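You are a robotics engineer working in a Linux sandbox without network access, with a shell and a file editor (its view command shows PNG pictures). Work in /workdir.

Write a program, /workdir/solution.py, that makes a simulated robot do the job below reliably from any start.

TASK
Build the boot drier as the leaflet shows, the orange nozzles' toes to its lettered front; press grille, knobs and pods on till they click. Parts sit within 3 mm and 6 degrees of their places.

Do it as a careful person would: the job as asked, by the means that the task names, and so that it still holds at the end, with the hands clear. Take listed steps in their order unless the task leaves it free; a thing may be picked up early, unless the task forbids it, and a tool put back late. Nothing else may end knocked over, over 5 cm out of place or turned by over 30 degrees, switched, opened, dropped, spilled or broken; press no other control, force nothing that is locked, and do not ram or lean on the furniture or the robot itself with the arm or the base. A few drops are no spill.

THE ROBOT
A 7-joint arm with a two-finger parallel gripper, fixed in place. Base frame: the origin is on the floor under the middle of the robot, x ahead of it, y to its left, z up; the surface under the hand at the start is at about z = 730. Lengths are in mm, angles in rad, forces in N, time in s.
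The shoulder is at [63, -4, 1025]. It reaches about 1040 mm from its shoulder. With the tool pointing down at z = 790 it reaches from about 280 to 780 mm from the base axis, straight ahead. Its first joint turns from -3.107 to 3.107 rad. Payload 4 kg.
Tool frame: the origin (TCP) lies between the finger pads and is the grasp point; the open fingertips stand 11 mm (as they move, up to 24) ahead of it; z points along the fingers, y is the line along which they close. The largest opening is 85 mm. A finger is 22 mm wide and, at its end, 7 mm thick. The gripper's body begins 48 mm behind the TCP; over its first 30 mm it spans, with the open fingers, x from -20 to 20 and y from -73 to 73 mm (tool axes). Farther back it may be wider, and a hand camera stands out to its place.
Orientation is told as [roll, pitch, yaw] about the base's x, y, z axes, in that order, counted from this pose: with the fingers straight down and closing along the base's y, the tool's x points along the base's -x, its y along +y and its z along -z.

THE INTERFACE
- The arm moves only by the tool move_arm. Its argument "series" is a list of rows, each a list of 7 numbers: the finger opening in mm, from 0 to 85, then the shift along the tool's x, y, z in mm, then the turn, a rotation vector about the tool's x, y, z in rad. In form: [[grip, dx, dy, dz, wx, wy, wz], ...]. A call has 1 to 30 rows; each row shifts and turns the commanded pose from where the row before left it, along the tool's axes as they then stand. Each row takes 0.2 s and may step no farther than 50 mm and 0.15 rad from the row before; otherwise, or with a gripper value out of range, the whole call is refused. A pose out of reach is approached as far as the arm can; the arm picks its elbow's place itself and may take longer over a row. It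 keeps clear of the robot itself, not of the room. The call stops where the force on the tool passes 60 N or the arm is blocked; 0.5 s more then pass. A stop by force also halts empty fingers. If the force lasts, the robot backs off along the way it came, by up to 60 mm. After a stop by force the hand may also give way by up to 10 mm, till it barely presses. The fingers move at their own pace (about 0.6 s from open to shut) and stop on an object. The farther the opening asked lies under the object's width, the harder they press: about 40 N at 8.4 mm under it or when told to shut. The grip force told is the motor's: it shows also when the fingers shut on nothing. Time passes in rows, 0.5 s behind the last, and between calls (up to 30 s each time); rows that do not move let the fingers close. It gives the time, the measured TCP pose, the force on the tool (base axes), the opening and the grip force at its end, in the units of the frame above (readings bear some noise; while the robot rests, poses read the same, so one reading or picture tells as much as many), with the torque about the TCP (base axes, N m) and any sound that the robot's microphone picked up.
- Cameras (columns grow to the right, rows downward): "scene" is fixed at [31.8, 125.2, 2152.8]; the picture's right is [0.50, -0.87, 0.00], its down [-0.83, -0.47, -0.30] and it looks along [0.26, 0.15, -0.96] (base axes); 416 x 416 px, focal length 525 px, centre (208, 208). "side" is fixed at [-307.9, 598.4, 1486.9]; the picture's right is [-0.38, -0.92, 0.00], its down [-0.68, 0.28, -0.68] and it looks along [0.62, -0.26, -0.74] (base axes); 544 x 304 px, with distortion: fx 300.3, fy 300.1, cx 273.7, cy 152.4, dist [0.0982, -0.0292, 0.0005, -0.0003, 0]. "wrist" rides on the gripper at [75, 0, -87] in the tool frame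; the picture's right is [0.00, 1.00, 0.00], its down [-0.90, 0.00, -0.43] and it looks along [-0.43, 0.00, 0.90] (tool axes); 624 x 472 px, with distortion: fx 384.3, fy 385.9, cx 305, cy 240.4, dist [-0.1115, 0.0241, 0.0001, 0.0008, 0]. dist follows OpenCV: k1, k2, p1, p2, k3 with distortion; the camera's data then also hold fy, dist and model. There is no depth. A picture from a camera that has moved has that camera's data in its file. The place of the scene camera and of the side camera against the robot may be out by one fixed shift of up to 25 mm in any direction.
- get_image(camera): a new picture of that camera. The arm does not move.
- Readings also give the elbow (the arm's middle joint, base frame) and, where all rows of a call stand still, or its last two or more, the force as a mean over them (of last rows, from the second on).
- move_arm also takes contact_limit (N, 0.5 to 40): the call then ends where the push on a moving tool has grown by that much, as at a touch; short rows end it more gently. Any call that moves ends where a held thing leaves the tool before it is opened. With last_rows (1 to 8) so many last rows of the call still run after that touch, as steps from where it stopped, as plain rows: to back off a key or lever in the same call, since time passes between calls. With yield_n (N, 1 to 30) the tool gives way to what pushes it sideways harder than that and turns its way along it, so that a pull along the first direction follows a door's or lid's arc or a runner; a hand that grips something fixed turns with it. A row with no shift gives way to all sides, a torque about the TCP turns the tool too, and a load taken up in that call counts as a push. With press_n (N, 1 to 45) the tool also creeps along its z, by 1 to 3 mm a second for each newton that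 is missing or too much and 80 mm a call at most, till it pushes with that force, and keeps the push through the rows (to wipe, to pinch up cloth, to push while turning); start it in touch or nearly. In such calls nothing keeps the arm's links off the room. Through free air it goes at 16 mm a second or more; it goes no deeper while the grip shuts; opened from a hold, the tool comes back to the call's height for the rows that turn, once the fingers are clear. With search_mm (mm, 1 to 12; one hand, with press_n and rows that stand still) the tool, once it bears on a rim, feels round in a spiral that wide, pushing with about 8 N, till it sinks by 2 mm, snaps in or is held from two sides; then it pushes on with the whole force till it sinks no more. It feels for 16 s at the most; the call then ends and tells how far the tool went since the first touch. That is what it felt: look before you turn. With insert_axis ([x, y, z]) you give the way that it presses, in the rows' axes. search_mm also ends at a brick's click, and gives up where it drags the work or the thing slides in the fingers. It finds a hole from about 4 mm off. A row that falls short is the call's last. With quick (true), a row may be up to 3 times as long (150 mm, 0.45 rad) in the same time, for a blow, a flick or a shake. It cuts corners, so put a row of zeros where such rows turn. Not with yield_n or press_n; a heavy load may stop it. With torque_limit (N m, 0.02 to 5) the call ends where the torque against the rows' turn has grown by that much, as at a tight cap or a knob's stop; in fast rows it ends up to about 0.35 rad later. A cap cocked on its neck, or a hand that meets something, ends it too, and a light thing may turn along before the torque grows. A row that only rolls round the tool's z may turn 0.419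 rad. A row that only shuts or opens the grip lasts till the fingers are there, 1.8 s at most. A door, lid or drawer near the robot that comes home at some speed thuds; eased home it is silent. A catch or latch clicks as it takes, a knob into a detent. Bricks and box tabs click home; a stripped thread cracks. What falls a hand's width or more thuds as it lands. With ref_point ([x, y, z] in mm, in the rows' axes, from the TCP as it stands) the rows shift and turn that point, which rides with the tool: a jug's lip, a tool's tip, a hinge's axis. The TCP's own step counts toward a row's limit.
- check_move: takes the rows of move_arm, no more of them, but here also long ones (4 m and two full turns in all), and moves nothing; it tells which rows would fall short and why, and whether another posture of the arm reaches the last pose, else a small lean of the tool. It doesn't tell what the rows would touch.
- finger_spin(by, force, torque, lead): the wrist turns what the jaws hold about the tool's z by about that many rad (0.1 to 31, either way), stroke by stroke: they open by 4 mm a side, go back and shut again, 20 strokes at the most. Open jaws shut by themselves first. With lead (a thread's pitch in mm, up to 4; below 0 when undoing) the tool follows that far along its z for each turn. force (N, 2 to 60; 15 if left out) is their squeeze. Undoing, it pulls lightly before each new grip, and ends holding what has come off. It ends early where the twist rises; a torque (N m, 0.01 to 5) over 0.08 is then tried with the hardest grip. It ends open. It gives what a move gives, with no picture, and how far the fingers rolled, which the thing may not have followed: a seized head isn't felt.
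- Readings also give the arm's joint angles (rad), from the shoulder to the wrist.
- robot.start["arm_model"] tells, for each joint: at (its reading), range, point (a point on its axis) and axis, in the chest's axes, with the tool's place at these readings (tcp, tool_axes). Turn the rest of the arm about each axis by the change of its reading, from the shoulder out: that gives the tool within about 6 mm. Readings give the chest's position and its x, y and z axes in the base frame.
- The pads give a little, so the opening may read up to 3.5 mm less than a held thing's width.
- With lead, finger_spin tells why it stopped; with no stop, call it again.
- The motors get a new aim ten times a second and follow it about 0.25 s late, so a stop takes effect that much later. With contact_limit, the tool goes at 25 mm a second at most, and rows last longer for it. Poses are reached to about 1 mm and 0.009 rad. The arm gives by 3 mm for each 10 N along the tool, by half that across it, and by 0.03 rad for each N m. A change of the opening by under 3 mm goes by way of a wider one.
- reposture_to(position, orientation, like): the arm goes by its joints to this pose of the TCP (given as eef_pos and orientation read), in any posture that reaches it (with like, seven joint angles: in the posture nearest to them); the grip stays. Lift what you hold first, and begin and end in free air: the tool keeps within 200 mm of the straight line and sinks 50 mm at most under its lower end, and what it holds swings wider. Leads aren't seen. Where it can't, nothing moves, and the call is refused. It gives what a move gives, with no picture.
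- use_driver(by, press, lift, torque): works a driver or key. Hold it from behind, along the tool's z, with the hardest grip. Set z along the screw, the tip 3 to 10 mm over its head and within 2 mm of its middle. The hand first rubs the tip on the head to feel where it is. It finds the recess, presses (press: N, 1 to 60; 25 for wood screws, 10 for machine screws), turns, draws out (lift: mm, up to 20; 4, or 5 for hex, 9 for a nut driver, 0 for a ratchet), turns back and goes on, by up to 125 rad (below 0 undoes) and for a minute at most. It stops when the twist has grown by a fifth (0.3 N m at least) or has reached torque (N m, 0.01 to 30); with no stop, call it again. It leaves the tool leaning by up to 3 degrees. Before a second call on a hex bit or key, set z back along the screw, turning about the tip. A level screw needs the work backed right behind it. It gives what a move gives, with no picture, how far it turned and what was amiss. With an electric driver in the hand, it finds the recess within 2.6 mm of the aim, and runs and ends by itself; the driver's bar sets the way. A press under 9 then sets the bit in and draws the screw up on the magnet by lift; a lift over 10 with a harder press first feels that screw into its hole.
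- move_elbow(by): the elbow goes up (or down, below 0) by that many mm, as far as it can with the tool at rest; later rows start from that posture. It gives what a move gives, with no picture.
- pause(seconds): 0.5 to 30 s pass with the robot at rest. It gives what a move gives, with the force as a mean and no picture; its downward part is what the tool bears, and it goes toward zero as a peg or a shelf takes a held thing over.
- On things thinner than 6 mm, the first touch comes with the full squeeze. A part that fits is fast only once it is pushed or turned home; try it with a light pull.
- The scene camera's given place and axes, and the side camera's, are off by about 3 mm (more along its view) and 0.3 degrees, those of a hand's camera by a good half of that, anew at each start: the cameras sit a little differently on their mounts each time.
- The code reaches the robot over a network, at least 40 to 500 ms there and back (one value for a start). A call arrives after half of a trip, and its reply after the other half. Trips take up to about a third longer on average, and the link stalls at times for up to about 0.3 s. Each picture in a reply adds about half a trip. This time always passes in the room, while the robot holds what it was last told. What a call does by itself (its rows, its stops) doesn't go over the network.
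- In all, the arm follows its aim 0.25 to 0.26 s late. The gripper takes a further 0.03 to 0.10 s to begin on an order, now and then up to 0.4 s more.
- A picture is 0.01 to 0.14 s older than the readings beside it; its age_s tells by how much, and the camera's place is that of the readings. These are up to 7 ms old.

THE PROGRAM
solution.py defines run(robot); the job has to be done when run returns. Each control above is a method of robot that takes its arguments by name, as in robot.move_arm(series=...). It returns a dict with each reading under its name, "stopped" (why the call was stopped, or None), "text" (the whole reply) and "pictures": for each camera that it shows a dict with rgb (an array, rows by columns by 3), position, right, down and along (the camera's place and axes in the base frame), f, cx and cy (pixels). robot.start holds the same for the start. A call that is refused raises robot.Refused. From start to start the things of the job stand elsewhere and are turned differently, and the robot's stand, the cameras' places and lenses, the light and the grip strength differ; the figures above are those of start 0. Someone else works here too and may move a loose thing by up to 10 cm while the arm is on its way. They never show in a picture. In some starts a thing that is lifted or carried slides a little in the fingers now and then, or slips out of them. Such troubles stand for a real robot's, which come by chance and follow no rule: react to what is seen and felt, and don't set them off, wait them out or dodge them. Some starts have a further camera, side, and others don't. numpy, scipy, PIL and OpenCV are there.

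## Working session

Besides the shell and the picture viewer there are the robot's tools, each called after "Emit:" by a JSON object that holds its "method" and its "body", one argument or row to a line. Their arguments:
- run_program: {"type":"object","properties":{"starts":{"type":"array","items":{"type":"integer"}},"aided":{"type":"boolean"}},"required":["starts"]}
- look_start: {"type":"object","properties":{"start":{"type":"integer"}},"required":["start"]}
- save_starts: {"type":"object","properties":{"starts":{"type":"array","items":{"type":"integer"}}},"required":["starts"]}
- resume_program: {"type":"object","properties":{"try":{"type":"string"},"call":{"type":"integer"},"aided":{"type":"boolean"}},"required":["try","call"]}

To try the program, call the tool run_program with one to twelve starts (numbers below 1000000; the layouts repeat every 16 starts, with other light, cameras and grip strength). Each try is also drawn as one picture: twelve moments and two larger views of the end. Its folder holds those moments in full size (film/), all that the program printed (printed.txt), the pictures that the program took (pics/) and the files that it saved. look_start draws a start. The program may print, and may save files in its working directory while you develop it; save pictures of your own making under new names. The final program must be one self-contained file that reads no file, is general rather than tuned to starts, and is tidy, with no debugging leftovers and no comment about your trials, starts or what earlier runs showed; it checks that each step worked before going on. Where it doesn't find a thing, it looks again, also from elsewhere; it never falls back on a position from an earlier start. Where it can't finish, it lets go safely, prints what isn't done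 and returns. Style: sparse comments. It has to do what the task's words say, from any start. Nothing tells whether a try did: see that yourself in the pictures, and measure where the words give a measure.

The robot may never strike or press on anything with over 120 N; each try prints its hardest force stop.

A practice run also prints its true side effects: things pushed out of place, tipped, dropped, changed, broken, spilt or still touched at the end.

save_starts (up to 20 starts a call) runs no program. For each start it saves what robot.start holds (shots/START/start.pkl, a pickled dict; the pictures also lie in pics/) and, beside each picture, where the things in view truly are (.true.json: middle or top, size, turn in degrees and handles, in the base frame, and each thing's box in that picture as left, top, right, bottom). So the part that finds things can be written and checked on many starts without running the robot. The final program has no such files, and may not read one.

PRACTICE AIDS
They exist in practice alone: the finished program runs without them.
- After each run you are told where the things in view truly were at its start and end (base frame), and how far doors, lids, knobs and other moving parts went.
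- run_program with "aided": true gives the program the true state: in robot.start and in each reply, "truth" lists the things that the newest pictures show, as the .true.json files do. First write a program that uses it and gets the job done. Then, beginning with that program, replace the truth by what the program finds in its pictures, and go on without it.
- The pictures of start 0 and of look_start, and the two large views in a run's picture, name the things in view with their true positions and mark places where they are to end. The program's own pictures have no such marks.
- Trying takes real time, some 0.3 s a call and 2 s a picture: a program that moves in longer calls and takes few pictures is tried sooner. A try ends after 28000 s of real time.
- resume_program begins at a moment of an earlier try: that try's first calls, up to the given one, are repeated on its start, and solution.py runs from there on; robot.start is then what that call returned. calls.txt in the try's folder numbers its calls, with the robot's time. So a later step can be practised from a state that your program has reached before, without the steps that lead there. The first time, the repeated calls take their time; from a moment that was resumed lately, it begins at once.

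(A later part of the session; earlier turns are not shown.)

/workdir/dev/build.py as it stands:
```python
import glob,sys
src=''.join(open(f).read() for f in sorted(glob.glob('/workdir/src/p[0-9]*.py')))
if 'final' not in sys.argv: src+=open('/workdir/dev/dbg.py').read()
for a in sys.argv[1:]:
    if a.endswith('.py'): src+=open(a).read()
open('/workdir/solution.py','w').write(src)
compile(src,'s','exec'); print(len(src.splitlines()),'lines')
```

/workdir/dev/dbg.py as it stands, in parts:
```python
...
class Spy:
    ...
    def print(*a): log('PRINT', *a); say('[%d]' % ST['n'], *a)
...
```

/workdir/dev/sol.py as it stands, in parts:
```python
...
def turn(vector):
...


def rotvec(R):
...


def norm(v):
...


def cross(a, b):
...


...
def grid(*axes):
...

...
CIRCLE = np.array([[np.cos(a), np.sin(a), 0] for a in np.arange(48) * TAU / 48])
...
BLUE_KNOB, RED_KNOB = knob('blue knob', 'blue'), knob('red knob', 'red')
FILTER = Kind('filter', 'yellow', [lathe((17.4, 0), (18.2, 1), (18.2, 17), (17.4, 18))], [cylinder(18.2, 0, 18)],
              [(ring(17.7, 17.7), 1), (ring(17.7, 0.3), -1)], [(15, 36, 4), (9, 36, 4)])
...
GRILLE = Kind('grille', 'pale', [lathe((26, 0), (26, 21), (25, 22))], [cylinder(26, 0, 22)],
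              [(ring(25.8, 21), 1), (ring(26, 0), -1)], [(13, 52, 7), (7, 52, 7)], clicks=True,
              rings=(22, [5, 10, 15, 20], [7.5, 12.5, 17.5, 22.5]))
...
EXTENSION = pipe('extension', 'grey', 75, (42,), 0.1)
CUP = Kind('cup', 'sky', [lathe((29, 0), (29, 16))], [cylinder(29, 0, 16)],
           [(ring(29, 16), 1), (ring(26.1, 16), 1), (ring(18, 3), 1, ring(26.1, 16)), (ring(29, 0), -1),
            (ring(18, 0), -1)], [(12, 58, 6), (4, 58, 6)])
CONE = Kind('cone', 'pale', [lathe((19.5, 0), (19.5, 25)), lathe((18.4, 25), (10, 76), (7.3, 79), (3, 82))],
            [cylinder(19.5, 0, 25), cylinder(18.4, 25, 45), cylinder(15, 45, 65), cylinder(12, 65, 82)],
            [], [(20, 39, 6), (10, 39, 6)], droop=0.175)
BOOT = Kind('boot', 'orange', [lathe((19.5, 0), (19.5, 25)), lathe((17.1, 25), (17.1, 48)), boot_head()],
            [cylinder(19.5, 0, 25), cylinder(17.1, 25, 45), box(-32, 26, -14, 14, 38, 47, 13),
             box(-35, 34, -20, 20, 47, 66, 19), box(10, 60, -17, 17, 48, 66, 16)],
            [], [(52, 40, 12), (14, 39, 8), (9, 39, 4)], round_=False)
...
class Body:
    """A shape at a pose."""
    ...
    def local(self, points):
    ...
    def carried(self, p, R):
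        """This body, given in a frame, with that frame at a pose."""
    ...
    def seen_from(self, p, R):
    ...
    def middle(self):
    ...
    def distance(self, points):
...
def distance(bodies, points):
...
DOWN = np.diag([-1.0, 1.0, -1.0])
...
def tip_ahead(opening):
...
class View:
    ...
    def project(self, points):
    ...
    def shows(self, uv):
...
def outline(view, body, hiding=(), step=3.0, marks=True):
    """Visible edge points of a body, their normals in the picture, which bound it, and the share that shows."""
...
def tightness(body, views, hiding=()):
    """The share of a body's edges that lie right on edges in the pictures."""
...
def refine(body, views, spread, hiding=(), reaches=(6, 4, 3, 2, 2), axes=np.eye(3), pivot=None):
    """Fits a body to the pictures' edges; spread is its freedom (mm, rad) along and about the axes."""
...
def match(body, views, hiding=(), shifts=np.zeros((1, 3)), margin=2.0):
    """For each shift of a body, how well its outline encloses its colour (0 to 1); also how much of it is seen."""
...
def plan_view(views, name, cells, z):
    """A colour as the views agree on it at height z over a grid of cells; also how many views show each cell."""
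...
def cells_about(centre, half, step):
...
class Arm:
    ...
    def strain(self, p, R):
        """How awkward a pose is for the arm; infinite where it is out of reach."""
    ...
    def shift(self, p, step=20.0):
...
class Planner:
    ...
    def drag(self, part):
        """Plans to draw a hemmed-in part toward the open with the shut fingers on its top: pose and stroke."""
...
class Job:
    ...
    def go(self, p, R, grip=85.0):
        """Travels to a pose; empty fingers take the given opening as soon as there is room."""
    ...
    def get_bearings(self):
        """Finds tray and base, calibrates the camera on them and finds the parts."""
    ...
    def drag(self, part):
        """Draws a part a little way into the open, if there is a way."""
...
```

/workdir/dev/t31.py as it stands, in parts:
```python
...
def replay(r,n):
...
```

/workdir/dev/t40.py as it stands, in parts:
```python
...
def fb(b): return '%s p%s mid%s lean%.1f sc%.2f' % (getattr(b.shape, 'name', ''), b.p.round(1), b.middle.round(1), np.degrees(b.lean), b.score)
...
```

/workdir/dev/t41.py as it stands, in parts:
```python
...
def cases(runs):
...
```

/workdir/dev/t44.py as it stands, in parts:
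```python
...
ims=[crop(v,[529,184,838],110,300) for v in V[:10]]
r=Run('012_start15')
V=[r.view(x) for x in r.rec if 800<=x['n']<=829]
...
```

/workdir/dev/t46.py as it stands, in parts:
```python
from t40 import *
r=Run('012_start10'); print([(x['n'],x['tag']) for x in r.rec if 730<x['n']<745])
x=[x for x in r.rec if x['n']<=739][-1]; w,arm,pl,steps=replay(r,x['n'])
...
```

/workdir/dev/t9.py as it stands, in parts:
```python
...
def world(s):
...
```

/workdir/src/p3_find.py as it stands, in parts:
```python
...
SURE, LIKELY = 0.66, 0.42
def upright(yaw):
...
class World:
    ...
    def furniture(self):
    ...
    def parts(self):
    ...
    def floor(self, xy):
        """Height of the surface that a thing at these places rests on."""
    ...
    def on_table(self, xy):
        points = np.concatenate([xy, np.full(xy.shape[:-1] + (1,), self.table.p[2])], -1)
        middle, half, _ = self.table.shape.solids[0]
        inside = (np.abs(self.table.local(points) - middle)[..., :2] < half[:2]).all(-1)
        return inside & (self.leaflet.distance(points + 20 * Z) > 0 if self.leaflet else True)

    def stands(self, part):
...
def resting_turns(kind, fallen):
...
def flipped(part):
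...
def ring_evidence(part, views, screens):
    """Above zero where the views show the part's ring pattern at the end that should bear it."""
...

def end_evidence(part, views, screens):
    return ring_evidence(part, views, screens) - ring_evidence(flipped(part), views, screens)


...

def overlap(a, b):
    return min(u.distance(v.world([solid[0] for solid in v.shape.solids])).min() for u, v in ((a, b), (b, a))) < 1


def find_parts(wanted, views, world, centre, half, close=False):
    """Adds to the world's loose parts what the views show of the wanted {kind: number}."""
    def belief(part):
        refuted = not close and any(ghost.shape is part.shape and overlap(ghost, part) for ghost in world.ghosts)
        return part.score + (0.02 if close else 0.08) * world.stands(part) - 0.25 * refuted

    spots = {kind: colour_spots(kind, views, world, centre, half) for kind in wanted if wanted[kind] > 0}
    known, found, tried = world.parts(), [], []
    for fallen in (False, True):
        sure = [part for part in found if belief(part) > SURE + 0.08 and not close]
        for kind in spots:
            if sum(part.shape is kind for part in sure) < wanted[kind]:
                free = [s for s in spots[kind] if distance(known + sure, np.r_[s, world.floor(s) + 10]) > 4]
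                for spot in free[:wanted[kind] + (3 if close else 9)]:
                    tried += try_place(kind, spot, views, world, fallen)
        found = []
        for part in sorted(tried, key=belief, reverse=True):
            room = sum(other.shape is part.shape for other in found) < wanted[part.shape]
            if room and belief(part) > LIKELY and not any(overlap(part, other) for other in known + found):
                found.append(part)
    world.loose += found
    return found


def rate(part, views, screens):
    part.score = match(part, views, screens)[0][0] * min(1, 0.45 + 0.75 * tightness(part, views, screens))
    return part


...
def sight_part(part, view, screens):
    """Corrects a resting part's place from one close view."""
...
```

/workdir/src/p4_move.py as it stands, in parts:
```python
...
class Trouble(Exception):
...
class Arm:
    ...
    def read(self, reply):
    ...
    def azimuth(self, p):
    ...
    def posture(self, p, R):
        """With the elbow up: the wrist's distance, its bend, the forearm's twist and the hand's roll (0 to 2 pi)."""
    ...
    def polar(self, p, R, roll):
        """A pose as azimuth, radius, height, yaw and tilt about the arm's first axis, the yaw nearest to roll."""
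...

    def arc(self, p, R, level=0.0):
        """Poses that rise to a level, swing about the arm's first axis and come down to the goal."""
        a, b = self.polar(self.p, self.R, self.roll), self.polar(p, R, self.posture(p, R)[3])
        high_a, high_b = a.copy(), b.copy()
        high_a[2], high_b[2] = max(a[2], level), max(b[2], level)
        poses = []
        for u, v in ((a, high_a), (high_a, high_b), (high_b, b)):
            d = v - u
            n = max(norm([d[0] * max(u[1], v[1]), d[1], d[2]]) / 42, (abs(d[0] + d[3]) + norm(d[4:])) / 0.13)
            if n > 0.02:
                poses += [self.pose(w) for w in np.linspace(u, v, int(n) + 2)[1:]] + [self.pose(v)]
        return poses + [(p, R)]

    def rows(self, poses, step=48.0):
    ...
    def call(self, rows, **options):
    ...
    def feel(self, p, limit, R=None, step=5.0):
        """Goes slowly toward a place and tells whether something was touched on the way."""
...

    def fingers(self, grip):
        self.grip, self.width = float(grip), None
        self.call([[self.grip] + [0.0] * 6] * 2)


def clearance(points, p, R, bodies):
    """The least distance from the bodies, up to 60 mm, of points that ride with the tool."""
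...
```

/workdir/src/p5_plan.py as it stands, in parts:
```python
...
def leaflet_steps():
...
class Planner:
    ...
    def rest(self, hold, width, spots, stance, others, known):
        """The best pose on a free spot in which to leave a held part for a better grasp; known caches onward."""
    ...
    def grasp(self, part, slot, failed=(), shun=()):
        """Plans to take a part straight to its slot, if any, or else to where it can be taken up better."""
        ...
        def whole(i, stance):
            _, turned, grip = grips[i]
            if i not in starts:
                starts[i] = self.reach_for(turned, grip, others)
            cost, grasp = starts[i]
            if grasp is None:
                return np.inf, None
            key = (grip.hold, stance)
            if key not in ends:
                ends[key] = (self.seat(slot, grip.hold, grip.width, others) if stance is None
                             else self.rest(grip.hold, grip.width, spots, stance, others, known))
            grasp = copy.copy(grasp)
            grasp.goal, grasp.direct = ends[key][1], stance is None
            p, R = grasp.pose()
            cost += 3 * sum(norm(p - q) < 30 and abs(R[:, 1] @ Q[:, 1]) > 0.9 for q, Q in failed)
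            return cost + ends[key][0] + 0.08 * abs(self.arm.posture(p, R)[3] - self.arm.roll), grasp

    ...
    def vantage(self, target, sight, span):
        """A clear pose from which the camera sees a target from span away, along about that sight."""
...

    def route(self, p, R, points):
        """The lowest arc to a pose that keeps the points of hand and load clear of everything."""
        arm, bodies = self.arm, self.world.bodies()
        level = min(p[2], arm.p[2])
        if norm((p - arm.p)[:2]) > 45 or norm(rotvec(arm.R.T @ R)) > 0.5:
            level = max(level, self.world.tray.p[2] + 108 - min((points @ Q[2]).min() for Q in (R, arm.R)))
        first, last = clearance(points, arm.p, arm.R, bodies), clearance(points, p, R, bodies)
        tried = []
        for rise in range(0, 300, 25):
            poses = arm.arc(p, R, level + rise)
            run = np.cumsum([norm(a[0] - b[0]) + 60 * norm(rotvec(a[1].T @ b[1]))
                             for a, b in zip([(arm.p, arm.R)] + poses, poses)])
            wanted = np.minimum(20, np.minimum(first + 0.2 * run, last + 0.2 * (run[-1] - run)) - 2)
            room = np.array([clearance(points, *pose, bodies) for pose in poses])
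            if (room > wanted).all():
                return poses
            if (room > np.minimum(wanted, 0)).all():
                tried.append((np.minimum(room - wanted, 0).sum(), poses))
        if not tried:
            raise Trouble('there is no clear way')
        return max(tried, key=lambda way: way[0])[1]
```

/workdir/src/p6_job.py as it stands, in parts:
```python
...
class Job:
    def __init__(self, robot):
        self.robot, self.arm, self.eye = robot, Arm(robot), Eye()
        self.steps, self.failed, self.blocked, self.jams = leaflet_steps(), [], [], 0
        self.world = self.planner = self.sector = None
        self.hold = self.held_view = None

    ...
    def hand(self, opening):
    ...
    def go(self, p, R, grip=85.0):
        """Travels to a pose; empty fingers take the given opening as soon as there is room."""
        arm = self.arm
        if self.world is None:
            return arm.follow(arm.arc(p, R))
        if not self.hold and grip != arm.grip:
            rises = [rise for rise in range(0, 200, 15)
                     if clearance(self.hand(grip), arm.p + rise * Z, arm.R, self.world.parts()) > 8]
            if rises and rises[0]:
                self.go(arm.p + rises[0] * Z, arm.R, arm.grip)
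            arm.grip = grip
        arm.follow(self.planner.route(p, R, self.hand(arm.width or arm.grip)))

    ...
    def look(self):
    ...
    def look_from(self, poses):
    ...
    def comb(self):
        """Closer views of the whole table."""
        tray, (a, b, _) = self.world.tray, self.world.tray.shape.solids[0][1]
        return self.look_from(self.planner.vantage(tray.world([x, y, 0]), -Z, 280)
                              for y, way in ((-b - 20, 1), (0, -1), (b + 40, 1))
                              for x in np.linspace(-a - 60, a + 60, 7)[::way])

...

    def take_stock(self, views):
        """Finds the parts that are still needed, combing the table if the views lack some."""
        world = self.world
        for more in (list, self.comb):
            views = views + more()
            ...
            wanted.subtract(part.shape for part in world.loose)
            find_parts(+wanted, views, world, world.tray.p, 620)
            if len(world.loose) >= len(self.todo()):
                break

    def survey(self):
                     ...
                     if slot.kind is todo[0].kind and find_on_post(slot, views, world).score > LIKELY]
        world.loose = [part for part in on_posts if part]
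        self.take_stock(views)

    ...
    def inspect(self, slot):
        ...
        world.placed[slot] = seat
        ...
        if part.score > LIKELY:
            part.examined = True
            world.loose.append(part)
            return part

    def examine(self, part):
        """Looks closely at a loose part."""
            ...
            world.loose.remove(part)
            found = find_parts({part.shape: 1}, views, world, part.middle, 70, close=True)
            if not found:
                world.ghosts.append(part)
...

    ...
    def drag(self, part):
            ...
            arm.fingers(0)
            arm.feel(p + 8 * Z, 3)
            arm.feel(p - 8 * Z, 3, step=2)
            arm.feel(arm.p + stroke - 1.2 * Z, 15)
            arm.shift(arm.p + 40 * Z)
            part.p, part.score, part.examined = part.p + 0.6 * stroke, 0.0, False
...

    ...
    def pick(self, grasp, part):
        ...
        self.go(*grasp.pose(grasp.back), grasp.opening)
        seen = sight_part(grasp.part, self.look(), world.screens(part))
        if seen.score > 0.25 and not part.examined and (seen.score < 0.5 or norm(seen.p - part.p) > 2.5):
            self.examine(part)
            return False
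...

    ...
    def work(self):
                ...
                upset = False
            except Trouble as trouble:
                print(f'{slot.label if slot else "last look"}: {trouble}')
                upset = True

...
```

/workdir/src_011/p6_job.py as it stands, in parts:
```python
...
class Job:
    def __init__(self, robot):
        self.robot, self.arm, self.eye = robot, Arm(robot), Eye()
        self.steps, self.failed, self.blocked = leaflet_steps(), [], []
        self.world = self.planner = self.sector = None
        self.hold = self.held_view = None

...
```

```bash
cd /workdir; rm -rf src_012; cp -r src src_012; python - <<'E'
import re
def sub(f,a,b):
    s=open(f).read(); assert s.count(a)==1,(f,a,s.count(a)); open(f,'w').write(s.replace(a,b))
f='src/p3_find.py'
sub(f,"""        return inside & (self.leaflet.distance(points + 20 * Z) > 0 if self.leaflet else True)
""","""        if self.leaflet:
            x, _, z = np.moveaxis(self.leaflet.local(points + 20 * Z), -1, 0)
            inside &= (np.abs(x) > 214) | (z > 2)
        return inside
""")
s=open(f).read()
a=s.index('def end_evidence'); b=s.index('def overlap')
s=s[:a]+'''def looks_flipped(part, views, screens):
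    if part.shape.rings:
        return ring_evidence(flipped(part), views, screens) > ring_evidence(part, views, screens)
    return part.shape is CUP and tightness(flipped(part), views, screens) > tightness(part, views, screens) + 0.05


def nearest_views(views, point):
    return sorted([v for v in views if v.shows(v.project(point))], key=lambda v: norm((v.given - point)[:2]))[:5]


def fit_part(part, views, world):
    """Refines a part's pose, prefers it standing on its floor where that fits as well, and scores it."""
    screens = world.screens(part)
    views = [view for view in nearest_views(views, part.middle) if outline(view, part, screens)[3] > 0.3]
    if not views:
        return Body(part.shape, part.p, part.R)
    shifts, spin = grid(*[np.arange(-6, 6.1, 1.5)] * 2, [0]), 1e-4 if part.shape.round else 0.2
    best = Body(part.shape, part.p + shifts[(match(part, views, screens, shifts)[0] - 0.004 * norm(shifts)).argmax()],
                part.R)
    best = refine(best, views, [8, 8, 5, 0.15, 0.15, spin], screens, (5, 4, 3, 2, 2), best.R, best.middle)
    if looks_flipped(best, views, screens):
        best = flipped(best)
    tight = tightness(best, views, screens)
    if best.lean < 0.5:
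        heading = np.arctan2(best.R[1, 0], best.R[0, 0])
        level = Body(part.shape, [*best.middle[:2], world.floor(best.middle)], upright(heading))
        level = refine(level, views, [8, 8, 0.2, 1e-4, 1e-4, spin], screens, (4, 3, 2))
        level_tight = tightness(level, views, screens)
        if level_tight > tight - 0.09 or (best.lean < 0.1 and abs(best.p[2] - level.p[2]) < 2):
            best, tight = level, max(tight, level_tight)
    if best.shape is FILTER and best.lean > np.pi / 2:
        best = flipped(best)
    score, seen = match(best, views, screens)
    sunk = max(0, -distance(world.furniture(), best.world(best.shape.corners)).min() - 5)
    best.score = score[0] * min(1, 0.45 + 0.75 * tight) * min(1, 0.55 + 0.25 * seen) - 0.03 * sunk
    return best


def guess_poses(kind, spot, views, world, fallen, span):
    """Rough poses of a kind of part within span of a place, standing or fallen, each with a score."""
    span = np.clip(12 + kind.height / 3 * (fallen or not kind.round), span, 36)
    offsets = cells_about(np.zeros(2), span, span / 6).reshape(-1, 2)
    floors = world.floor(spot + offsets)
    shifts, centre = np.c_[offsets, floors - np.median(floors)], np.r_[spot, np.median(floors)]
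    views, screens, guesses = nearest_views(views, centre + 15 * Z), world.screens(Body(kind, centre)), []
    for R in resting_turns(kind, fallen):
        corners = kind.corners @ R.T
        part = Body(kind, centre - [*(corners.min(0) + corners.max(0))[:2] / 2, corners[:, 2].min()], R)
        score = match(part, views, screens, shifts, margin=2.5)[0]
        part.p, part.score = part.p + shifts[score.argmax()], score.max()
        guesses.append(part)
    return guesses


def fit_best(guesses, count, views, world):
    guesses = sorted(guesses, key=lambda part: -part.score)[:count]
    return [fit_part(part, views, world) for part in guesses if part.score > max(0.2, 0.75 * guesses[0].score)]


def colour_spots(kind, views, world, centre, half):
    """Where the views agree on a kind's colour: its blobs, the best first, and a grid over all the rest."""
    cells = cells_about(centre, half, 4)
    colour, count = plan_view(views, kind.colour, cells, world.floor(cells) + min(kind.height / 2, 18))
    colour = colour * world.on_table(cells) * (count >= min(2, len(views)))
    blob = cv2.GaussianBlur(colour, (0, 0), kind.radius / 6) - cv2.GaussianBlur(colour, (0, 0), kind.radius / 2)
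    peaks = (blob == ndimage.maximum_filter(blob, 9)) & (blob > 0.09)
    wide = ndimage.maximum_filter(cv2.GaussianBlur(colour, (0, 0), 3), 7)[::11, ::11] > 0.6
    return cells[peaks][np.argsort(-blob[peaks])], cells[::11, ::11][wide]


'''+s[b:]
a=s.index('def find_parts'); b=s.index('def rate(')
s=s[:a]+'''def find_parts(wanted, seeds, views, world, centre, half, close=False):
    """Adds to the world's loose parts what the views show of the wanted {kind: number}; seeds are tried first."""
    def belief(part):
        refuted = not close and any(ghost.shape is part.shape and overlap(ghost, part) for ghost in world.ghosts)
        return part.score + (0.02 if close else 0.08) * world.stands(part) - 0.25 * refuted

    def likeliest(least):
        found = []
        for part in sorted(tried, key=belief, reverse=True):
            room = sum(other.shape is part.shape for other in found) < wanted[part.shape]
            if room and belief(part) > least and not any(overlap(part, other) for other in world.parts() + found):
                found.append(part)
        return found

    tried = [fit_part(seed, views, world) for seed in seeds if seed.shape in wanted]
    spots = {kind: colour_spots(kind, views, world, centre, half) for kind in wanted}
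    for everywhere, fallen in itertools.product((False, True), repeat=2):
        sure = likeliest(SURE - 0.06 if everywhere else np.inf if close else SURE + 0.08)
        for kind in [kind for kind in wanted if sum(part.shape is kind for part in sure) < wanted[kind]]:
            free = [s for s in spots[kind][everywhere] if distance(world.parts() + sure, np.r_[s, world.floor(s) + 10]) > 4]
            if everywhere:  # a part makes no blob on a floor of its own colour
                guesses = [part for spot in free[:90] for part in guess_poses(kind, spot, views, world, fallen, 22)]
                tried += fit_best(guesses, 8, views, world)
            else:
                for spot in free[:wanted[kind] + (3 if close else 9)]:
                    tried += fit_best(guess_poses(kind, spot, views, world, fallen, 12), 3, views, world)
    found = likeliest(LIKELY)
    world.loose += found
    return found


'''+s[b:]
open(f,'w').write(s)

f='src/p4_move.py'
s=open(f).read()
a=s.index('    def arc('); b=s.index("            d = v - u")
s=s[:a]+'''    def arc(self, p, R, stops=((0, 0), (1, 0)), veer=0.0):
        """Poses that swing about the arm's first axis to a goal, by way of stops (share of the way, least height)."""
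        a, b = self.polar(self.p, self.R, self.roll), self.polar(p, R, self.posture(p, R)[3])
        marks, poses = [a], []
        for share, level in stops:
            marks.append(a + (b - a) * share + [veer, 0, 0, 0, 0, 0])
            marks[-1][2] = max(level, a[2] if share < 1 else b[2])
        for u, v in zip(marks, marks[1:] + [b]):
'''+s[b:]
open(f,'w').write(s)
sub(f,'''    def fingers(self, grip):''','''    def wipe(self, stroke):
        self.call(self.rows([(self.p, self.R)] * 3 + [(self.p + stroke, self.R)], 4), press_n=6)

    def fingers(self, grip):''')

f='src/p5_plan.py'
s=open(f).read()
a=s.index('    def route(')
s=s[:a]+'''    def route(self, p, R, points, laden):
        """The lowest arc to a pose that keeps the points of hand and load clear; a load is raised late."""
        arm, bodies = self.arm, self.world.bodies()
        low = min(p[2], arm.p[2])
        if norm((p - arm.p)[:2]) > 45 or norm(rotvec(arm.R.T @ R)) > 0.5:
            low = max(low, self.world.tray.p[2] + 108 - min((points @ Q[2]).min() for Q in (R, arm.R)))
        first, last = clearance(points, arm.p, arm.R, bodies), clearance(points, p, R, bodies)

        def lack(poses):
            run = np.cumsum([norm(a[0] - b[0]) + 60 * norm(rotvec(a[1].T @ b[1]))
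                             for a, b in zip([(arm.p, arm.R)] + poses, poses)])
            wanted = np.minimum(20, np.minimum(first + 0.2 * run, last + 0.2 * (run[-1] - run)) - 2)
            room = np.array([clearance(points, *pose, bodies) for pose in poses])
            return np.maximum(wanted - room, 0).sum() if (room > np.minimum(wanted, 0)).all() else np.inf

        tried, inward = [], np.sign(arm.azimuth(self.world.tray.p) - arm.azimuth(p))
        for veer, level in itertools.product((0, 0.15 * inward), low + np.arange(0, 300, 25)):
            poses = arm.arc(p, R, [(0, level), (1, level)], veer)
            tried.append((lack(poses) + 60 * abs(veer), poses))
            if tried[-1][0] == 60 * abs(veer):
                break
        cost, poses = min(tried, key=lambda way: way[0])
        if cost == np.inf:
            raise Trouble('there is no clear way')
        late = laden and cost == 0 and level > max(low, arm.p[2]) + 40
        for share in (0.8, 0.6, 0.4, 0.2) if late else ():
            lower = arm.arc(p, R, [(0, low), (share, low), (share, level), (1, level)])
            if lack(lower) == 0:
                return lower
        return poses
'''
open(f,'w').write(s)

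f='src/p6_job.py'
sub(f,"self.planner.route(p, R, self.hand(arm.width or arm.grip)))","self.planner.route(p, R, self.hand(arm.width or arm.grip), bool(self.hold)))")
sub(f,"self.steps, self.failed, self.blocked, self.jams = leaflet_steps(), [], [], 0","self.steps, self.failed, self.blocked = leaflet_steps(), [], []\n        self.jams = self.combs = 0")
sub(f,'''        """Closer views of the whole table."""
        tray, (a, b, _) = self.world.tray, self.world.tray.shape.solids[0][1]
        return self.look_from(self.planner.vantage(tray.world([x, y, 0]), -Z, 280)
''','''        """Closer views of the whole table, from another side each time."""
        tray, (a, b, _) = self.world.tray, self.world.tray.shape.solids[0][1]
        sight = tray.R @ upright(2.4 * self.combs) @ turn(X * 0.4 * (self.combs > 0)) @ -Z
        self.combs += 1
        return self.look_from(self.planner.vantage(tray.world([x, y, 0]), sight, 280)
''')
sub(f,'''    def take_stock(self, views):
        """Finds the parts that are still needed, combing the table if the views lack some."""
''','''    def take_stock(self, views, seeds=()):
        """Finds the parts that are still needed, combing the table if the views lack some."""
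''')
sub(f,"find_parts(+wanted, views, world, world.tray.p, 620)","find_parts(+wanted, seeds, views, world, world.tray.p, 620)")
sub(f,'''        world.loose = [part for part in on_posts if part]
        self.take_stock(views)''','''        seeds, world.loose = world.loose, [part for part in on_posts if part]
        self.take_stock(views, seeds)''')
sub(f,'''            part.examined = True
            world.loose.append(part)''','''            part.examined = part.score > SURE
            world.loose.append(part)''')
sub(f,'''            found = find_parts({part.shape: 1}, views, world, part.middle, 70, close=True)
''','''            seeds = [part.seen_from(part.middle, np.eye(3)).carried(part.middle, turn(tilt)) for tilt in Planner.TILTS[[0, 9, 11, 13, 15]]]
            found = find_parts({part.shape: 1}, seeds, views, world, part.middle, 70, close=True)
''')
sub(f,'''            arm.feel(p + 8 * Z, 3)
            arm.feel(p - 8 * Z, 3, step=2)
            arm.feel(arm.p + stroke - 1.2 * Z, 15)
''','''            if not arm.feel(p + 6 * Z, 6) and arm.feel(p - 8 * Z, 4, step=2):
                arm.wipe(stroke)
''')
sub(f,'''        seen = sight_part(grasp.part, self.look(), world.screens(part))
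        if seen.score > 0.25 and not part.examined and (seen.score < 0.5 or norm(seen.p - part.p) > 2.5):
''','''        view, screens = self.look(), world.screens(part)
        seen = sight_part(grasp.part, view, screens)
        odd = seen.score < 0.5 or norm(seen.p - part.p) > 2.5 or looks_flipped(seen, [view], screens)
        if odd and seen.score > 0.25 and not part.examined:
''')
sub(f,'''        if grasp is None:
            self.jams += 1
''','''        if grasp is None and not part.examined:
            self.examine(part)
            return
        if grasp is None:
            self.jams += 1
''')
sub(f,"            except Trouble as trouble:\n                print(f'{slot","            except (Trouble, ValueError) as trouble:\n                print(f'{slot")
E
grep -n "def screens" -A5 src/p3_find.py; cat dev/t9.py
```

```text
135:    def screens(self, body):
136-        """The bodies that may hide this one."""
137-        near = [b for b in self.parts() if b is not body and norm(b.p - body.p) < 190]
138-        return near + [b for b in (self.base, self.tray, self.leaflet) if b and b.distance(body.p) < 120]
139-
140-    def floor(self, xy):
from h import *
NM=dict(riser='riser',cup='cup',ext='extension',boot='boot',cone='cone',filter='filter',pod='pod')
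def world(s):
    V=mkviews(pics(s)); tr=find_tray(V); b=calibrate(find_base(V,tr),V)
    return V,World(V,tr,b)
if __name__=='__main__':
  for s in map(int,sys.argv[1:]):
    V,w=world(s); t0=time.time(); F=find_parts(COUNTS,V,w,w.tray.p,620)
    print(s,len(F),'%.1fs'%(time.time()-t0),'z %.2f'%(w.base.p[2]-797),'min %.2f'%min(p.score for p in F), 'missing',[k.name for k in COUNTS if sum(p.shape is k for p in F)<COUNTS[k]])
    for t in truth(s):
        c=[p for p in F if p.shape.name==NM[SHORT[t['name']]]]
        if not c: continue
        cen=lambda p:(lambda P:(P.max(0)+P.min(0))/2)(np.vstack(p.shape.pieces))
        e=min((p.world(cen(p))-t['centre'] for p in c),key=norm)
        if norm(e)>3: print('   off',t['name'],t['centre'],e,t['tilt'])
    for p in F:
        if w.doubts(p): print('   ',p.shape.name,p.p.round(),'lean %.0f sc %.2f'%(np.degrees(p.lean),p.score))
    pickle.dump([(p.shape.name,p.p,p.R,p.score) for p in F],open(f'found{s}.pkl','wb'))
```

```bash
cd /workdir/dev; sed -i 's/find_parts(COUNTS,V,w/find_parts(COUNTS,(),V,w/' t9.py; (python t9.py 16 17 18 19 20 21 22 23 > o1.txt 2>&1 & sleep 1; python t9.py 24 25 26 27 28 29 30 31 > o2.txt 2>&1; wait); cat o1.txt o2.txt
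```

```text
16 20 4.6s z -0.30 min 0.70 missing []
    cup [404. 110. 742.] lean 0 sc 0.94
    riser [664. 304. 742.] lean 0 sc 0.91
17 20 4.5s z 0.40 min 0.76 missing []
   off air filter [10.0, 471.0, 747.0] [ 0.61 -0.56 -5.73] 32
    blue knob [659. 213. 742.] lean 0 sc 1.00
    cup [402. 134. 742.] lean 0 sc 0.98
    filter [ 10. 470. 732.] lean 8 sc 0.85
18 20 4.6s z -0.05 min 0.69 missing []
    cup [178. 341. 742.] lean 0 sc 0.91
    riser [505.   6. 742.] lean 0 sc 0.79
19 20 6.9s z 0.09 min 0.75 missing []
    cup [324. -18. 742.] lean 0 sc 0.94
    pod [290.  91. 730.] lean 0 sc 0.92
    extension [ 686. -371.  753.] lean 96 sc 0.99
    riser [ 656. -267.  742.] lean 0 sc 0.90
    riser [ 309. -314.  742.] lean 0 sc 0.80
20 20 4.9s z -0.17 min 0.71 missing []
    blue knob [409. 177. 742.] lean 0 sc 1.00
    pod [170. 418. 742.] lean 0 sc 0.82
21 20 10.1s z 0.20 min 0.63 missing []
    red knob [234. 357. 730.] lean 0 sc 0.97
    boot [ 464. -459.  742.] lean 0 sc 0.96
    cup [269.  24. 742.] lean 0 sc 0.90
    grille [ 246. -196.  741.] lean 22 sc 0.98
    cup [254. 165. 742.] lean 0 sc 0.88
    blue knob [ 235. -118.  730.] lean 0 sc 0.75
    riser [ 549. -521.  730.] lean 0 sc 0.65
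    boot [439. 333. 742.] lean 0 sc 0.63
22 20 4.7s z 0.09 min 0.70 missing []
    blue knob [443.  58. 742.] lean 0 sc 0.80
23 20 9.9s z -0.02 min 0.65 missing []
    extension [824. 292. 752.] lean 96 sc 0.99
    grille [507.  87. 742.] lean 0 sc 0.91
    riser [825. 155. 730.] lean 0 sc 0.65
24 20 7.5s z -0.09 min 0.66 missing []
    cup [333. 194. 742.] lean 0 sc 1.00
    cup [102. 399. 742.] lean 0 sc 0.95
    extension [807. 233. 751.] lean 95 sc 1.00
25 20 4.7s z 0.07 min 0.73 missing []
    riser [727. 267. 742.] lean 0 sc 0.90
26 20 10.5s z 0.04 min 0.75 missing []
    cup [332. 121. 742.] lean 0 sc 0.93
    extension [ 477. -399.  751.] lean 95 sc 1.00
    cup [317. -78. 742.] lean 0 sc 0.92
    riser [ 685. -170.  751.] lean 93 sc 0.89
27 20 4.6s z -1.29 min 0.70 missing []
28 20 4.5s z -0.07 min 0.73 missing []
    cup [ 304. -190.  742.] lean 0 sc 0.88
29 20 4.9s z -0.12 min 0.51 missing []
    boot [725. 144. 742.] lean 0 sc 1.00
    grille [310. 202. 742.] lean 0 sc 0.93
    red knob [155. 342. 741.] lean 1 sc 1.00
    riser [466.  66. 742.] lean 0 sc 0.74
    blue knob [342. 119. 736.] lean 28 sc 0.51
30 20 5.0s z 0.25 min 0.70 missing []
    red knob [310. 216. 742.] lean 0 sc 1.00
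    cup [324. 126. 742.] lean 0 sc 1.00
31 20 7.5s z -0.36 min 0.80 missing []
    cup [ 327. -300.  742.] lean 0 sc 0.97
    grille [ 277. -217.  742.] lean 0 sc 0.96
    cup [ 277. -101.  742.] lean 0 sc 0.95
    pod [ 268. -374.  739.] lean 90 sc 0.95
    riser [ 643. -254.  749.] lean 93 sc 0.93
    riser [584. 319. 742.] lean 0 sc 0.80
```

```bash
cd /workdir/dev; python - <<'E'
s=open('t41.py').read()
a=s.index("if __name__")
s=s[:a]+'''if __name__=='__main__':
    last=None
    for name,r,g,V,w,part,t in cases(sys.argv[1:]):
        if last is not None and norm(last-part.p)<1.5: continue
        last=part.p
        w.loose.remove(part); t0=time.time()
        seeds = [part.seen_from(part.middle, np.eye(3)).carried(part.middle, turn(tilt)) for tilt in Planner.TILTS[[0, 9, 11, 13, 15]]]
        old=find_parts({part.shape:1},seeds,V,w,part.middle,70,close=True)
        print(name[4:],g[0]['n'],'prior l%.0f sc%.2f'%(np.degrees(part.lean),part.score),old and fb(old[0]).split(' p[')[0]+' mid'+fb(old[0]).split('mid')[1],'| truth',t and (t['centre'],t['tilt']),'%.1fs'%(time.time()-t0))
'''
open('t41.py','w').write(s)
E
(python t41.py 012_start0 012_start1 012_start10 011_start13 > o1.txt 2>&1 & sleep 1;  python t41.py 012_start15 012_start5 012_start7 011_start2 011_start3 > o2.txt 2>&1; wait); cat o1.txt o2.txt
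cat > t45.py <<'E'
from t40 import *
for name,a,b,want in (('012_start10',871,902,{CONE:2,BOOT:2}),('012_start15',800,829,{EXTENSION:1,CONE:2,BOOT:2})):
    r=Run(name); V=views(r,a,b); w,arm,pl,steps=replay(r,b); w.loose=[]; t0=time.time()
    print([fb(p) for p in find_parts(want,(),V,w,w.tray.p,620)],time.time()-t0)
E
python t45.py
```

```text
start0 84 prior l0 sc0.00 blue knob mid[365.1 334.9 751.8] lean173.2 sc0.77 | truth None 0.6s
start0 101 prior l173 sc0.00 blue knob mid[364.7 334.9 752.3] lean173.9 sc0.67 | truth None 0.5s
start0 147 prior l180 sc0.00 blue knob mid[333.4 265.3 751. ] lean178.4 sc0.59 | truth None 0.4s
start0 174 prior l90 sc0.00 blue knob mid[110.1 549.  755.4] lean91.1 sc0.95 | truth None 0.5s
start0 203 prior l26 sc0.00 blue knob mid[ 70.8 504.4 751. ] lean0.0 sc0.97 | truth None 0.6s
start0 278 prior l7 sc0.86 red knob mid[136.8 513.5 752.2] lean174.8 sc0.80 | truth None 0.6s
start0 306 prior l90 sc0.00 red knob mid[371.  217.3 755.4] lean87.1 sc1.00 | truth None 0.5s
start0 334 prior l26 sc0.00 red knob mid[359.9 240.7 751. ] lean0.0 sc1.00 | truth None 0.6s
start0 408 prior l1 sc1.00 filter mid[302.7 482.9 825.4] lean2.1 sc1.00 | truth ([303.0, 482.0, 826.0], 0) 0.8s
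start1 34 prior l0 sc1.00 blue knob mid[658.7 213.1 751.2] lean0.0 sc0.97 | truth None 0.6s
start1 108 prior l1 sc1.00 red knob mid[184.1 567.4 805.5] lean2.2 sc0.99 | truth None 1.3s
start1 145 prior l0 sc0.85 filter mid[ 10.8 470.7 745.9] lean30.1 sc1.00 | truth ([10.0, 471.0, 747.0], 32) 0.4s
start1 414 prior l93 sc0.90 riser mid[131.  598.  760.1] lean91.9 sc0.84 | truth ([131.0, 599.0, 761.0], 92) 0.7s
start1 487 prior l10 sc0.00 riser mid[197.8 394.5 789.6] lean0.0 sc0.84 | truth ([197.0, 395.0, 789.0], 0) 1.5s
start1 546 prior l0 sc0.97 cup mid[401.8 133.6 750. ] lean0.0 sc1.00 | truth ([402.0, 134.0, 750.0], 0) 0.8s
start1 724 prior l101 sc0.98 cone mid[425.8 402.6 813.1] lean101.7 sc0.94 | truth ([426.0, 404.0, 813.0], 101) 1.1s
start1 753 prior l100 sc0.00 cone mid[456.8 218.2 758.8] lean99.5 sc0.95 | truth ([457.0, 219.0, 758.0], 101) 0.4s
start1 764 prior l101 sc1.00 cone mid[ 95.6 766.1 758.5] lean100.8 sc0.99 | truth ([96.0, 767.0, 758.0], 101) 0.3s
start1 793 prior l11 sc0.00 cone mid[504.8 254.5 783.3] lean0.0 sc0.83 | truth ([504.0, 255.0, 783.0], 0) 0.7s
start1 845 prior l100 sc0.00 cone mid[ 91.4 472.  758. ] lean101.1 sc0.96 | truth ([91.0, 473.0, 758.0], 101) 0.3s
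start1 873 prior l11 sc0.00 cone mid[ 82.5 475.4 783.3] lean0.0 sc0.90 | truth ([82.0, 476.0, 783.0], 0) 0.7s
start1 969 prior l90 sc0.88 boot mid[ 66.  607.3 761.3] lean90.3 sc0.91 | truth ([56.0, 601.0, 763.0], 91) 0.8s
start1 997 prior l0 sc0.00 boot mid[ 36.6 532.2 775.3] lean0.0 sc0.96 | truth ([36.0, 521.0, 775.0], 0) 0.8s
start10 165 prior l0 sc0.65 pod mid[410.7 -35.9 758.1] lean0.0 sc0.83 | truth None 0.5s
start10 354 prior l93 sc0.90 riser mid[500.5 312.8 760.4] lean92.8 sc0.88 | truth ([499.0, 313.0, 761.0], 92) 1.1s
start10 364 prior l93 sc0.97 riser mid[ 732.4 -168.8  747.7] lean93.3 sc0.96 | truth ([731.0, -168.0, 748.0], 92) 0.5s
start10 394 prior l10 sc0.00 riser mid[367.6 354.5 789.7] lean0.0 sc0.90 | truth ([366.0, 354.0, 789.0], 0) 0.8s
start10 445 prior l93 sc0.00 riser mid[374.2 349.5 760.2] lean92.6 sc0.92 | truth ([373.0, 350.0, 761.0], 92) 0.6s
start10 475 prior l10 sc0.00 riser mid[368.1 357.2 789.6] lean0.0 sc0.90 | truth ([367.0, 357.0, 789.0], 0) 0.8s
start10 506 prior l0 sc1.00 cup mid[331.1 121.1 750. ] lean0.0 sc1.00 | truth ([330.0, 121.0, 750.0], 0) 0.7s
start10 585 prior l0 sc1.00 cup mid[316.4 -77.  750.1] lean0.0 sc1.00 | truth ([315.0, -77.0, 750.0], 0) 0.6s
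start10 739 prior l95 sc1.00 extension mid[ 473.3 -435.9  748.8] lean94.4 sc0.80 | truth ([472.0, -436.0, 749.0], 94) 0.2s
start10 801 prior l96 sc0.00 extension mid[ 351.9 -272.5  760.2] lean94.0 sc0.98 | truth ([351.0, -272.0, 761.0], 94) 0.4s
start10 831 prior l12 sc0.00 extension mid[ 357.  -264.4  779.4] lean0.0 sc0.79 | truth ([356.0, -264.0, 779.0], 0) 0.7s
start13 34 prior l93 sc0.59 blue knob mid[346.8 119.1 743.2] lean86.9 sc0.83 | truth None 0.3s
start13 64 prior l90 sc0.00 blue knob mid[428.3 175.8 755.4] lean86.8 sc0.98 | truth None 0.5s
start13 93 prior l0 sc0.00 blue knob mid[115.2 516.6 751.1] lean0.0 sc1.00 | truth None 0.6s
start13 124 prior l1 sc1.00 red knob mid[156.1 341.2 750.4] lean1.7 sc1.00 | truth None 0.4s
start13 223 prior l0 sc0.92 grille mid[311.5 201.2 753.1] lean0.0 sc0.91 | truth None 0.4s
start13 568 prior l0 sc1.00 boot mid[726.1 142.7 775.3] lean0.0 sc0.95 | truth ([732.0, 153.0, 775.0], 0) 0.8s
start15 166 prior l90 sc0.88 pod mid[ 271.9 -391.4  740.5] lean89.6 sc1.00 | truth None 0.4s
start15 194 prior l90 sc0.00 pod mid[ 380.6 -171.8  752.2] lean87.3 sc0.93 | truth None 0.5s
start15 224 prior l15 sc0.00 pod mid[377.2 353.9 757.8] lean0.0 sc0.73 | truth None 0.5s
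start15 255 prior l0 sc0.84 grille mid[ 279.2 -219.   753. ] lean0.0 sc0.88 | truth None 0.6s
start15 359 prior l92 sc0.91 riser mid[ 691.1 -253.6  747.4] lean92.7 sc0.86 | truth ([691.0, -252.0, 748.0], 92) 0.7s
start15 389 prior l93 sc0.00 riser mid[360.4 349.9 759.2] lean92.1 sc0.79 | truth ([360.0, 351.0, 760.0], 92) 1.1s
start15 417 prior l10 sc0.00 riser mid[369.2 348.4 789.5] lean0.0 sc0.92 | truth ([369.0, 350.0, 789.0], 0) 1.3s
start15 518 prior l0 sc0.92 cup mid[ 278.3 -102.1  749.7] lean0.0 sc1.00 | truth ([278.0, -101.0, 750.0], 0) 0.7s
start15 680 prior l0 sc0.96 cup mid[ 327.9 -301.3  749.7] lean0.0 sc0.97 | truth ([328.0, -300.0, 750.0], 0) 0.8s
start15 784 prior l95 sc0.77 extension mid[627.6 -22.6 748.8] lean94.5 sc0.85 | truth ([627.0, -21.0, 749.0], 94) 1.6s
start5 189 prior l23 sc0.98 grille mid[ 243.3 -197.3  750.5] lean24.0 sc0.97 | truth None 0.4s
start5 434 prior l0 sc0.96 cup mid[270.4  22.7 750. ] lean0.0 sc0.99 | truth ([269.0, 23.0, 750.0], 0) 0.7s
start5 488 prior l11 sc0.89 cup mid[516.2 -93.2 829.4] lean3.2 sc0.98 | truth ([515.0, -93.0, 830.0], 3) 1.5s
start5 544 prior l90 sc0.00 cup mid[ 305.7 -242.4  750.3] lean0.0 sc1.00 | truth ([304.0, -242.0, 750.0], 0) 0.7s
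start5 596 prior l26 sc1.00 cup mid[454.4   5.3 817.1] lean28.6 sc1.00 | truth ([453.0, 5.0, 816.0], 27) 1.5s
start5 633 prior l0 sc0.98 cup mid[255.2 163.8 749.9] lean0.0 sc1.00 | truth ([254.0, 164.0, 750.0], 0) 0.8s
start5 860 prior l0 sc1.00 boot mid[ 465.5 -460.2  775.4] lean0.0 sc0.90 | truth ([468.0, -448.0, 775.0], 0) 0.8s
start5 892 prior l90 sc1.00 boot mid[508.  205.9 761.2] lean90.7 sc1.00 | truth ([497.0, 213.0, 763.0], 91) 1.0s
start5 920 prior l90 sc0.00 boot mid[447.5 262.7 761.3] lean90.1 sc1.00 | truth ([440.0, 253.0, 763.0], 91) 0.7s
start5 948 prior l0 sc0.00 boot mid[425.5 298.9 775.4] lean0.0 sc0.95 | truth ([414.0, 293.0, 775.0], 0) 0.8s
start5 1000 prior l90 sc1.00 boot mid[423.7 229.2 761.2] lean90.1 sc0.99 | truth ([411.0, 230.0, 763.0], 91) 0.8s
start5 1028 prior l90 sc0.00 boot mid[447.2 262.2 761.1] lean90.9 sc0.99 | truth ([440.0, 252.0, 763.0], 91) 0.8s
start5 1056 prior l0 sc0.00 boot mid[426.4 298.8 775.3] lean0.0 sc0.95 | truth ([414.0, 293.0, 775.0], 0) 0.8s
start7 175 prior l10 sc0.78 blue knob mid[453.  241.8 752.1] lean173.9 sc0.65 | truth None 0.5s
start7 205 prior l90 sc0.00 blue knob mid[590.8  68.1 755.2] lean90.3 sc0.94 | truth None 0.4s
start7 233 prior l26 sc0.00 blue knob mid[449.4 244.9 751.2] lean0.0 sc0.87 | truth None 0.6s
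start7 339 prior l85 sc1.00 filter mid[464.3 455.4 814. ] lean86.3 sc1.00 | truth ([465.0, 455.0, 815.0], 95) 0.5s
start7 367 prior l29 sc0.00 filter mid[165.3 552.1 751.2] lean0.0 sc1.00 | truth ([166.0, 552.0, 751.0], 180) 0.6s
start7 442 prior l0 sc0.95 grille mid[507.4  85.6 753.1] lean0.0 sc0.86 | truth None 0.5s
start7 495 prior l24 sc1.00 grille mid[531.9 148.6 762.9] lean23.7 sc0.98 | truth None 0.5s
start7 621 prior l0 sc0.65 riser mid[824.7 154.  777.6] lean0.0 sc0.66 | truth ([826.0, 154.0, 777.0], 0) 0.7s
start7 652 prior l94 sc0.90 riser mid[321.2 652.9 760.1] lean92.8 sc0.90 | truth ([323.0, 653.0, 761.0], 92) 0.7s
start7 696 prior l92 sc0.89 riser mid[321.2 652.9 759.9] lean92.8 sc0.90 | truth ([323.0, 653.0, 761.0], 92) 0.7s
start7 769 prior l10 sc0.00 riser mid[161.9 467.5 789.7] lean0.0 sc0.84 | truth ([163.0, 467.0, 789.0], 0) 1.3s
start7 821 prior l91 sc0.97 riser mid[669.2 265.5 759.8] lean91.8 sc0.93 | truth ([670.0, 266.0, 760.0], 92) 0.7s
start7 850 prior l10 sc0.00 riser mid[163.3 471.8 789.7] lean0.0 sc0.85 | truth ([164.0, 472.0, 789.0], 0) 1.2s
start7 951 prior l23 sc0.97 cup mid[401.3 420.  815.9] lean25.3 sc1.00 | truth ([402.0, 420.0, 815.0], 23) 1.7s
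start7 1061 prior l96 sc1.00 extension mid[849.2 317.4 749.5] lean94.5 sc0.98 | truth ([851.0, 317.0, 749.0], 94) 0.4s
start7 1090 prior l96 sc0.00 extension mid[497.6 172.4 760.7] lean93.8 sc0.95 | truth ([499.0, 172.0, 761.0], 94) 0.6s
start7 1119 prior l12 sc0.00 extension mid[519.6 123.9 779.4] lean0.0 sc0.87 | truth ([521.0, 124.0, 779.0], 0) 0.8s
start2 34 prior l0 sc1.00 blue knob mid[695.7 282.7 751.4] lean0.0 sc0.95 | truth None 0.6s
start2 225 prior l0 sc0.81 riser mid[503.5   4.8 789.8] lean0.0 sc0.72 | truth ([504.0, 6.0, 789.0], 0) 1.0s
start2 305 prior l0 sc0.86 cup mid[175.6 340.3 750. ] lean0.0 sc0.72 | truth ([176.0, 342.0, 750.0], 0) 0.7s
start2 511 prior l100 sc0.75 cone mid[680.1 174.9 758.5] lean97.9 sc0.86 | truth ([680.0, 176.0, 758.0], 100) 0.5s
start2 540 prior l90 sc0.00 cone mid[519.6  86.1 757.7] lean100.1 sc0.98 | truth ([520.0, 87.0, 758.0], 100) 0.3s
start2 569 prior l90 sc0.00 cone mid[517.9  57.1 758.2] lean100.9 sc0.98 | truth ([519.0, 58.0, 758.0], 101) 0.5s
start2 598 prior l90 sc0.00 cone mid[533.2  44.9 757.6] lean100.1 sc0.99 | truth ([534.0, 46.0, 758.0], 100) 0.4s
start2 627 prior l90 sc0.00 cone mid[534.7  42.8 758.2] lean100.8 sc0.99 | truth ([535.0, 44.0, 758.0], 101) 0.4s
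start2 685 prior l90 sc0.00 cone mid[535.1  39.4 757.7] lean100.2 sc0.97 | truth ([536.0, 41.0, 758.0], 100) 0.4s
start2 714 prior l90 sc0.00 cone mid[520.6  87.4 758.2] lean100.6 sc0.98 | truth ([521.0, 88.0, 758.0], 101) 0.3s
start2 743 prior l90 sc0.00 cone mid[518.2  57.1 758.3] lean100.8 sc0.99 | truth ([519.0, 58.0, 758.0], 101) 0.4s
start2 772 prior l90 sc0.00 cone mid[535.2  42.  757.7] lean99.9 sc0.99 | truth ([536.0, 43.0, 758.0], 100) 0.4s
start2 801 prior l90 sc0.00 cone mid[534.  100.3 757.8] lean99.8 sc0.98 | truth ([535.0, 101.0, 758.0], 100) 0.4s
start2 830 prior l90 sc0.00 cone mid[548.6  29.2 757.6] lean99.9 sc0.98 | truth ([549.0, 30.0, 758.0], 100) 0.4s
start2 859 prior l90 sc0.00 cone mid[534.4  98.1 757.7] lean99.5 sc0.98 | truth ([535.0, 99.0, 758.0], 100) 0.4s
start2 888 prior l90 sc0.00 cone mid[548.3  29.8 758. ] lean100.6 sc0.98 | truth ([549.0, 31.0, 758.0], 101) 0.4s
start2 917 prior l90 sc0.00 cone mid[533.3 101.  758.3] lean100.5 sc0.99 | truth ([534.0, 102.0, 758.0], 101) 0.4s
start2 946 prior l90 sc0.00 cone mid[549.7  30.  758.2] lean100.4 sc0.99 | truth ([550.0, 31.0, 758.0], 101) 0.4s
start2 975 prior l90 sc0.00 cone mid[533.1  43.6 757.8] lean100.4 sc0.98 | truth ([534.0, 45.0, 758.0], 100) 0.5s
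start2 1005 prior l90 sc0.00 cone mid[534.5  37.1 757.6] lean100.2 sc0.96 | truth ([535.0, 39.0, 758.0], 100) 0.4s
start2 1033 prior l90 sc0.00 cone mid[548.9  25.5 757.5] lean100.2 sc0.96 | truth ([549.0, 27.0, 758.0], 100) 0.4s
start2 1061 prior l90 sc0.00 cone mid[548.5  23.6 757.6] lean100.4 sc0.96 | truth ([549.0, 25.0, 758.0], 100) 0.4s
start3 78 prior l100 sc0.79 blue knob mid[ 467.1 -201.6  755.6] lean90.8 sc0.87 | truth None 0.4s
start3 325 prior l81 sc0.77 blue knob mid[ 467.  -201.8  755.7] lean90.9 sc0.92 | truth None 0.4s
start3 365 prior l100 sc0.80 blue knob mid[ 467.  -201.8  755.7] lean90.7 sc0.81 | truth None 0.4s
['boot p[ 478.2 -278.1  742.2] mid[ 478.2 -278.1  775.4] lean0.0 sc0.99', 'boot p[490.3 481.4 742.2] mid[490.3 481.4 775.4] lean0.0 sc0.89', 'cone p[524.8 405.6 742.2] mid[524.8 405.6 783.2] lean0.0 sc0.81', 'cone p[529.8 183.8 797.2] mid[529.8 183.8 838.2] lean0.0 sc0.76'] 5.358620882034302
['boot p[ 447.2 -383.9  729.9] mid[ 447.2 -383.9  763.1] lean0.0 sc1.00', 'boot p[439.2 480.5 741.9] mid[439.2 480.5 775. ] lean0.0 sc0.99', 'cone p[477.2 305.7 741.9] mid[477.2 305.7 782.9] lean0.0 sc0.88', 'cone p[ 474.  -215.9  741.9] mid[ 474.  -215.9  782.9] lean0.0 sc0.85', 'extension p[628.6  14.6 751.8] mid[627.5 -22.7 748.2] lean95.5 sc0.79'] 5.161606073379517
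```

```bash
cd /workdir
cat > dev/x_exp.py <<'E'

# ---- DEV experiment: drags and a nudged base
def _work(job):
    job.get_bearings(); w, arm = job.world, job.arm
    def mk(stroke):
        def plan(part):
            corners = part.world(part.shape.corners); top = corners[corners[:, 2] > corners[:, 2].max() - 2]
            top = np.r_[(top.min(0) + top.max(0))[:2] / 2, corners[:, 2].max()]
            Rs = [upright(np.arctan2(stroke[1], stroke[0]) + k) @ DOWN for k in (0, np.pi)]
            R = min(Rs, key=lambda R: arm.strain(top + 25 * Z, R))
            return top - R[:, 2] * tip_ahead(0), R, stroke
        return plan
    ext = [p for p in w.loose if p.lean > 1][0]
    room = lambda p: distance([b for b in w.parts() + [w.base] if b is not p], p.p + 10 * Z)
    picks = [max([p for p in w.loose if p.shape in ks and abs(p.p[2] - 742) < 3], key=room) for ks in ((BLUE_KNOB, RED_KNOB), (CUP,), (GRILLE, FILTER))]
    for part, way in [(ext, 'along'), (None, 'across')] + [(p, 'any') for p in picks]:
        part = part or last
        ax = part.R[:, 2] * [1, 1, 0]
        if way == 'any': stroke = max(CIRCLE[::4] * 30, key=lambda s: distance([b for b in w.parts() + [w.base] if b is not part], part.p + 1.5 * s + 10 * Z) - 100 * abs(w.floor(part.p + 2 * s) - 742))
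        else:
            stroke = (ax if way == 'along' else cross(ax, Z)) / norm(ax) * 30
            stroke *= -np.sign(stroke @ (part.middle - w.tray.p))
        job.planner.drag = mk(stroke); before = part.middle
        job.drag(part); last = job.examine(part)
        print('drag', part.shape.name, way, stroke.round(), 'moved', (last.middle - before).round(1))
    # push the base at one end of its rear face
    b = w.base; R = min([upright(rotvec(b.R)[2] + k) @ DOWN for k in (0, np.pi)], key=lambda R: arm.strain(b.p, R))
    y = min((-50, 0, 50), key=lambda y: -distance(w.loose, b.world([-205, y, -20])))
    p = b.world([-205, y, 12]); job.go(p + 90 * Z, R, 0); arm.fingers(0); arm.feel(p, 5); arm.feel(b.world([-166, y, 12]), 30); arm.shift(arm.p + b.R @ [-10, 0, 0]); arm.shift(arm.p + 120 * Z)
    job.steps = job.steps[:3]
    job.get_bearings = lambda: None
    _oldwork(job)
_oldwork, Job.work = Job.work, _work
E
python dev/build.py dev/x_exp.py
```

```text
1928 lines
```

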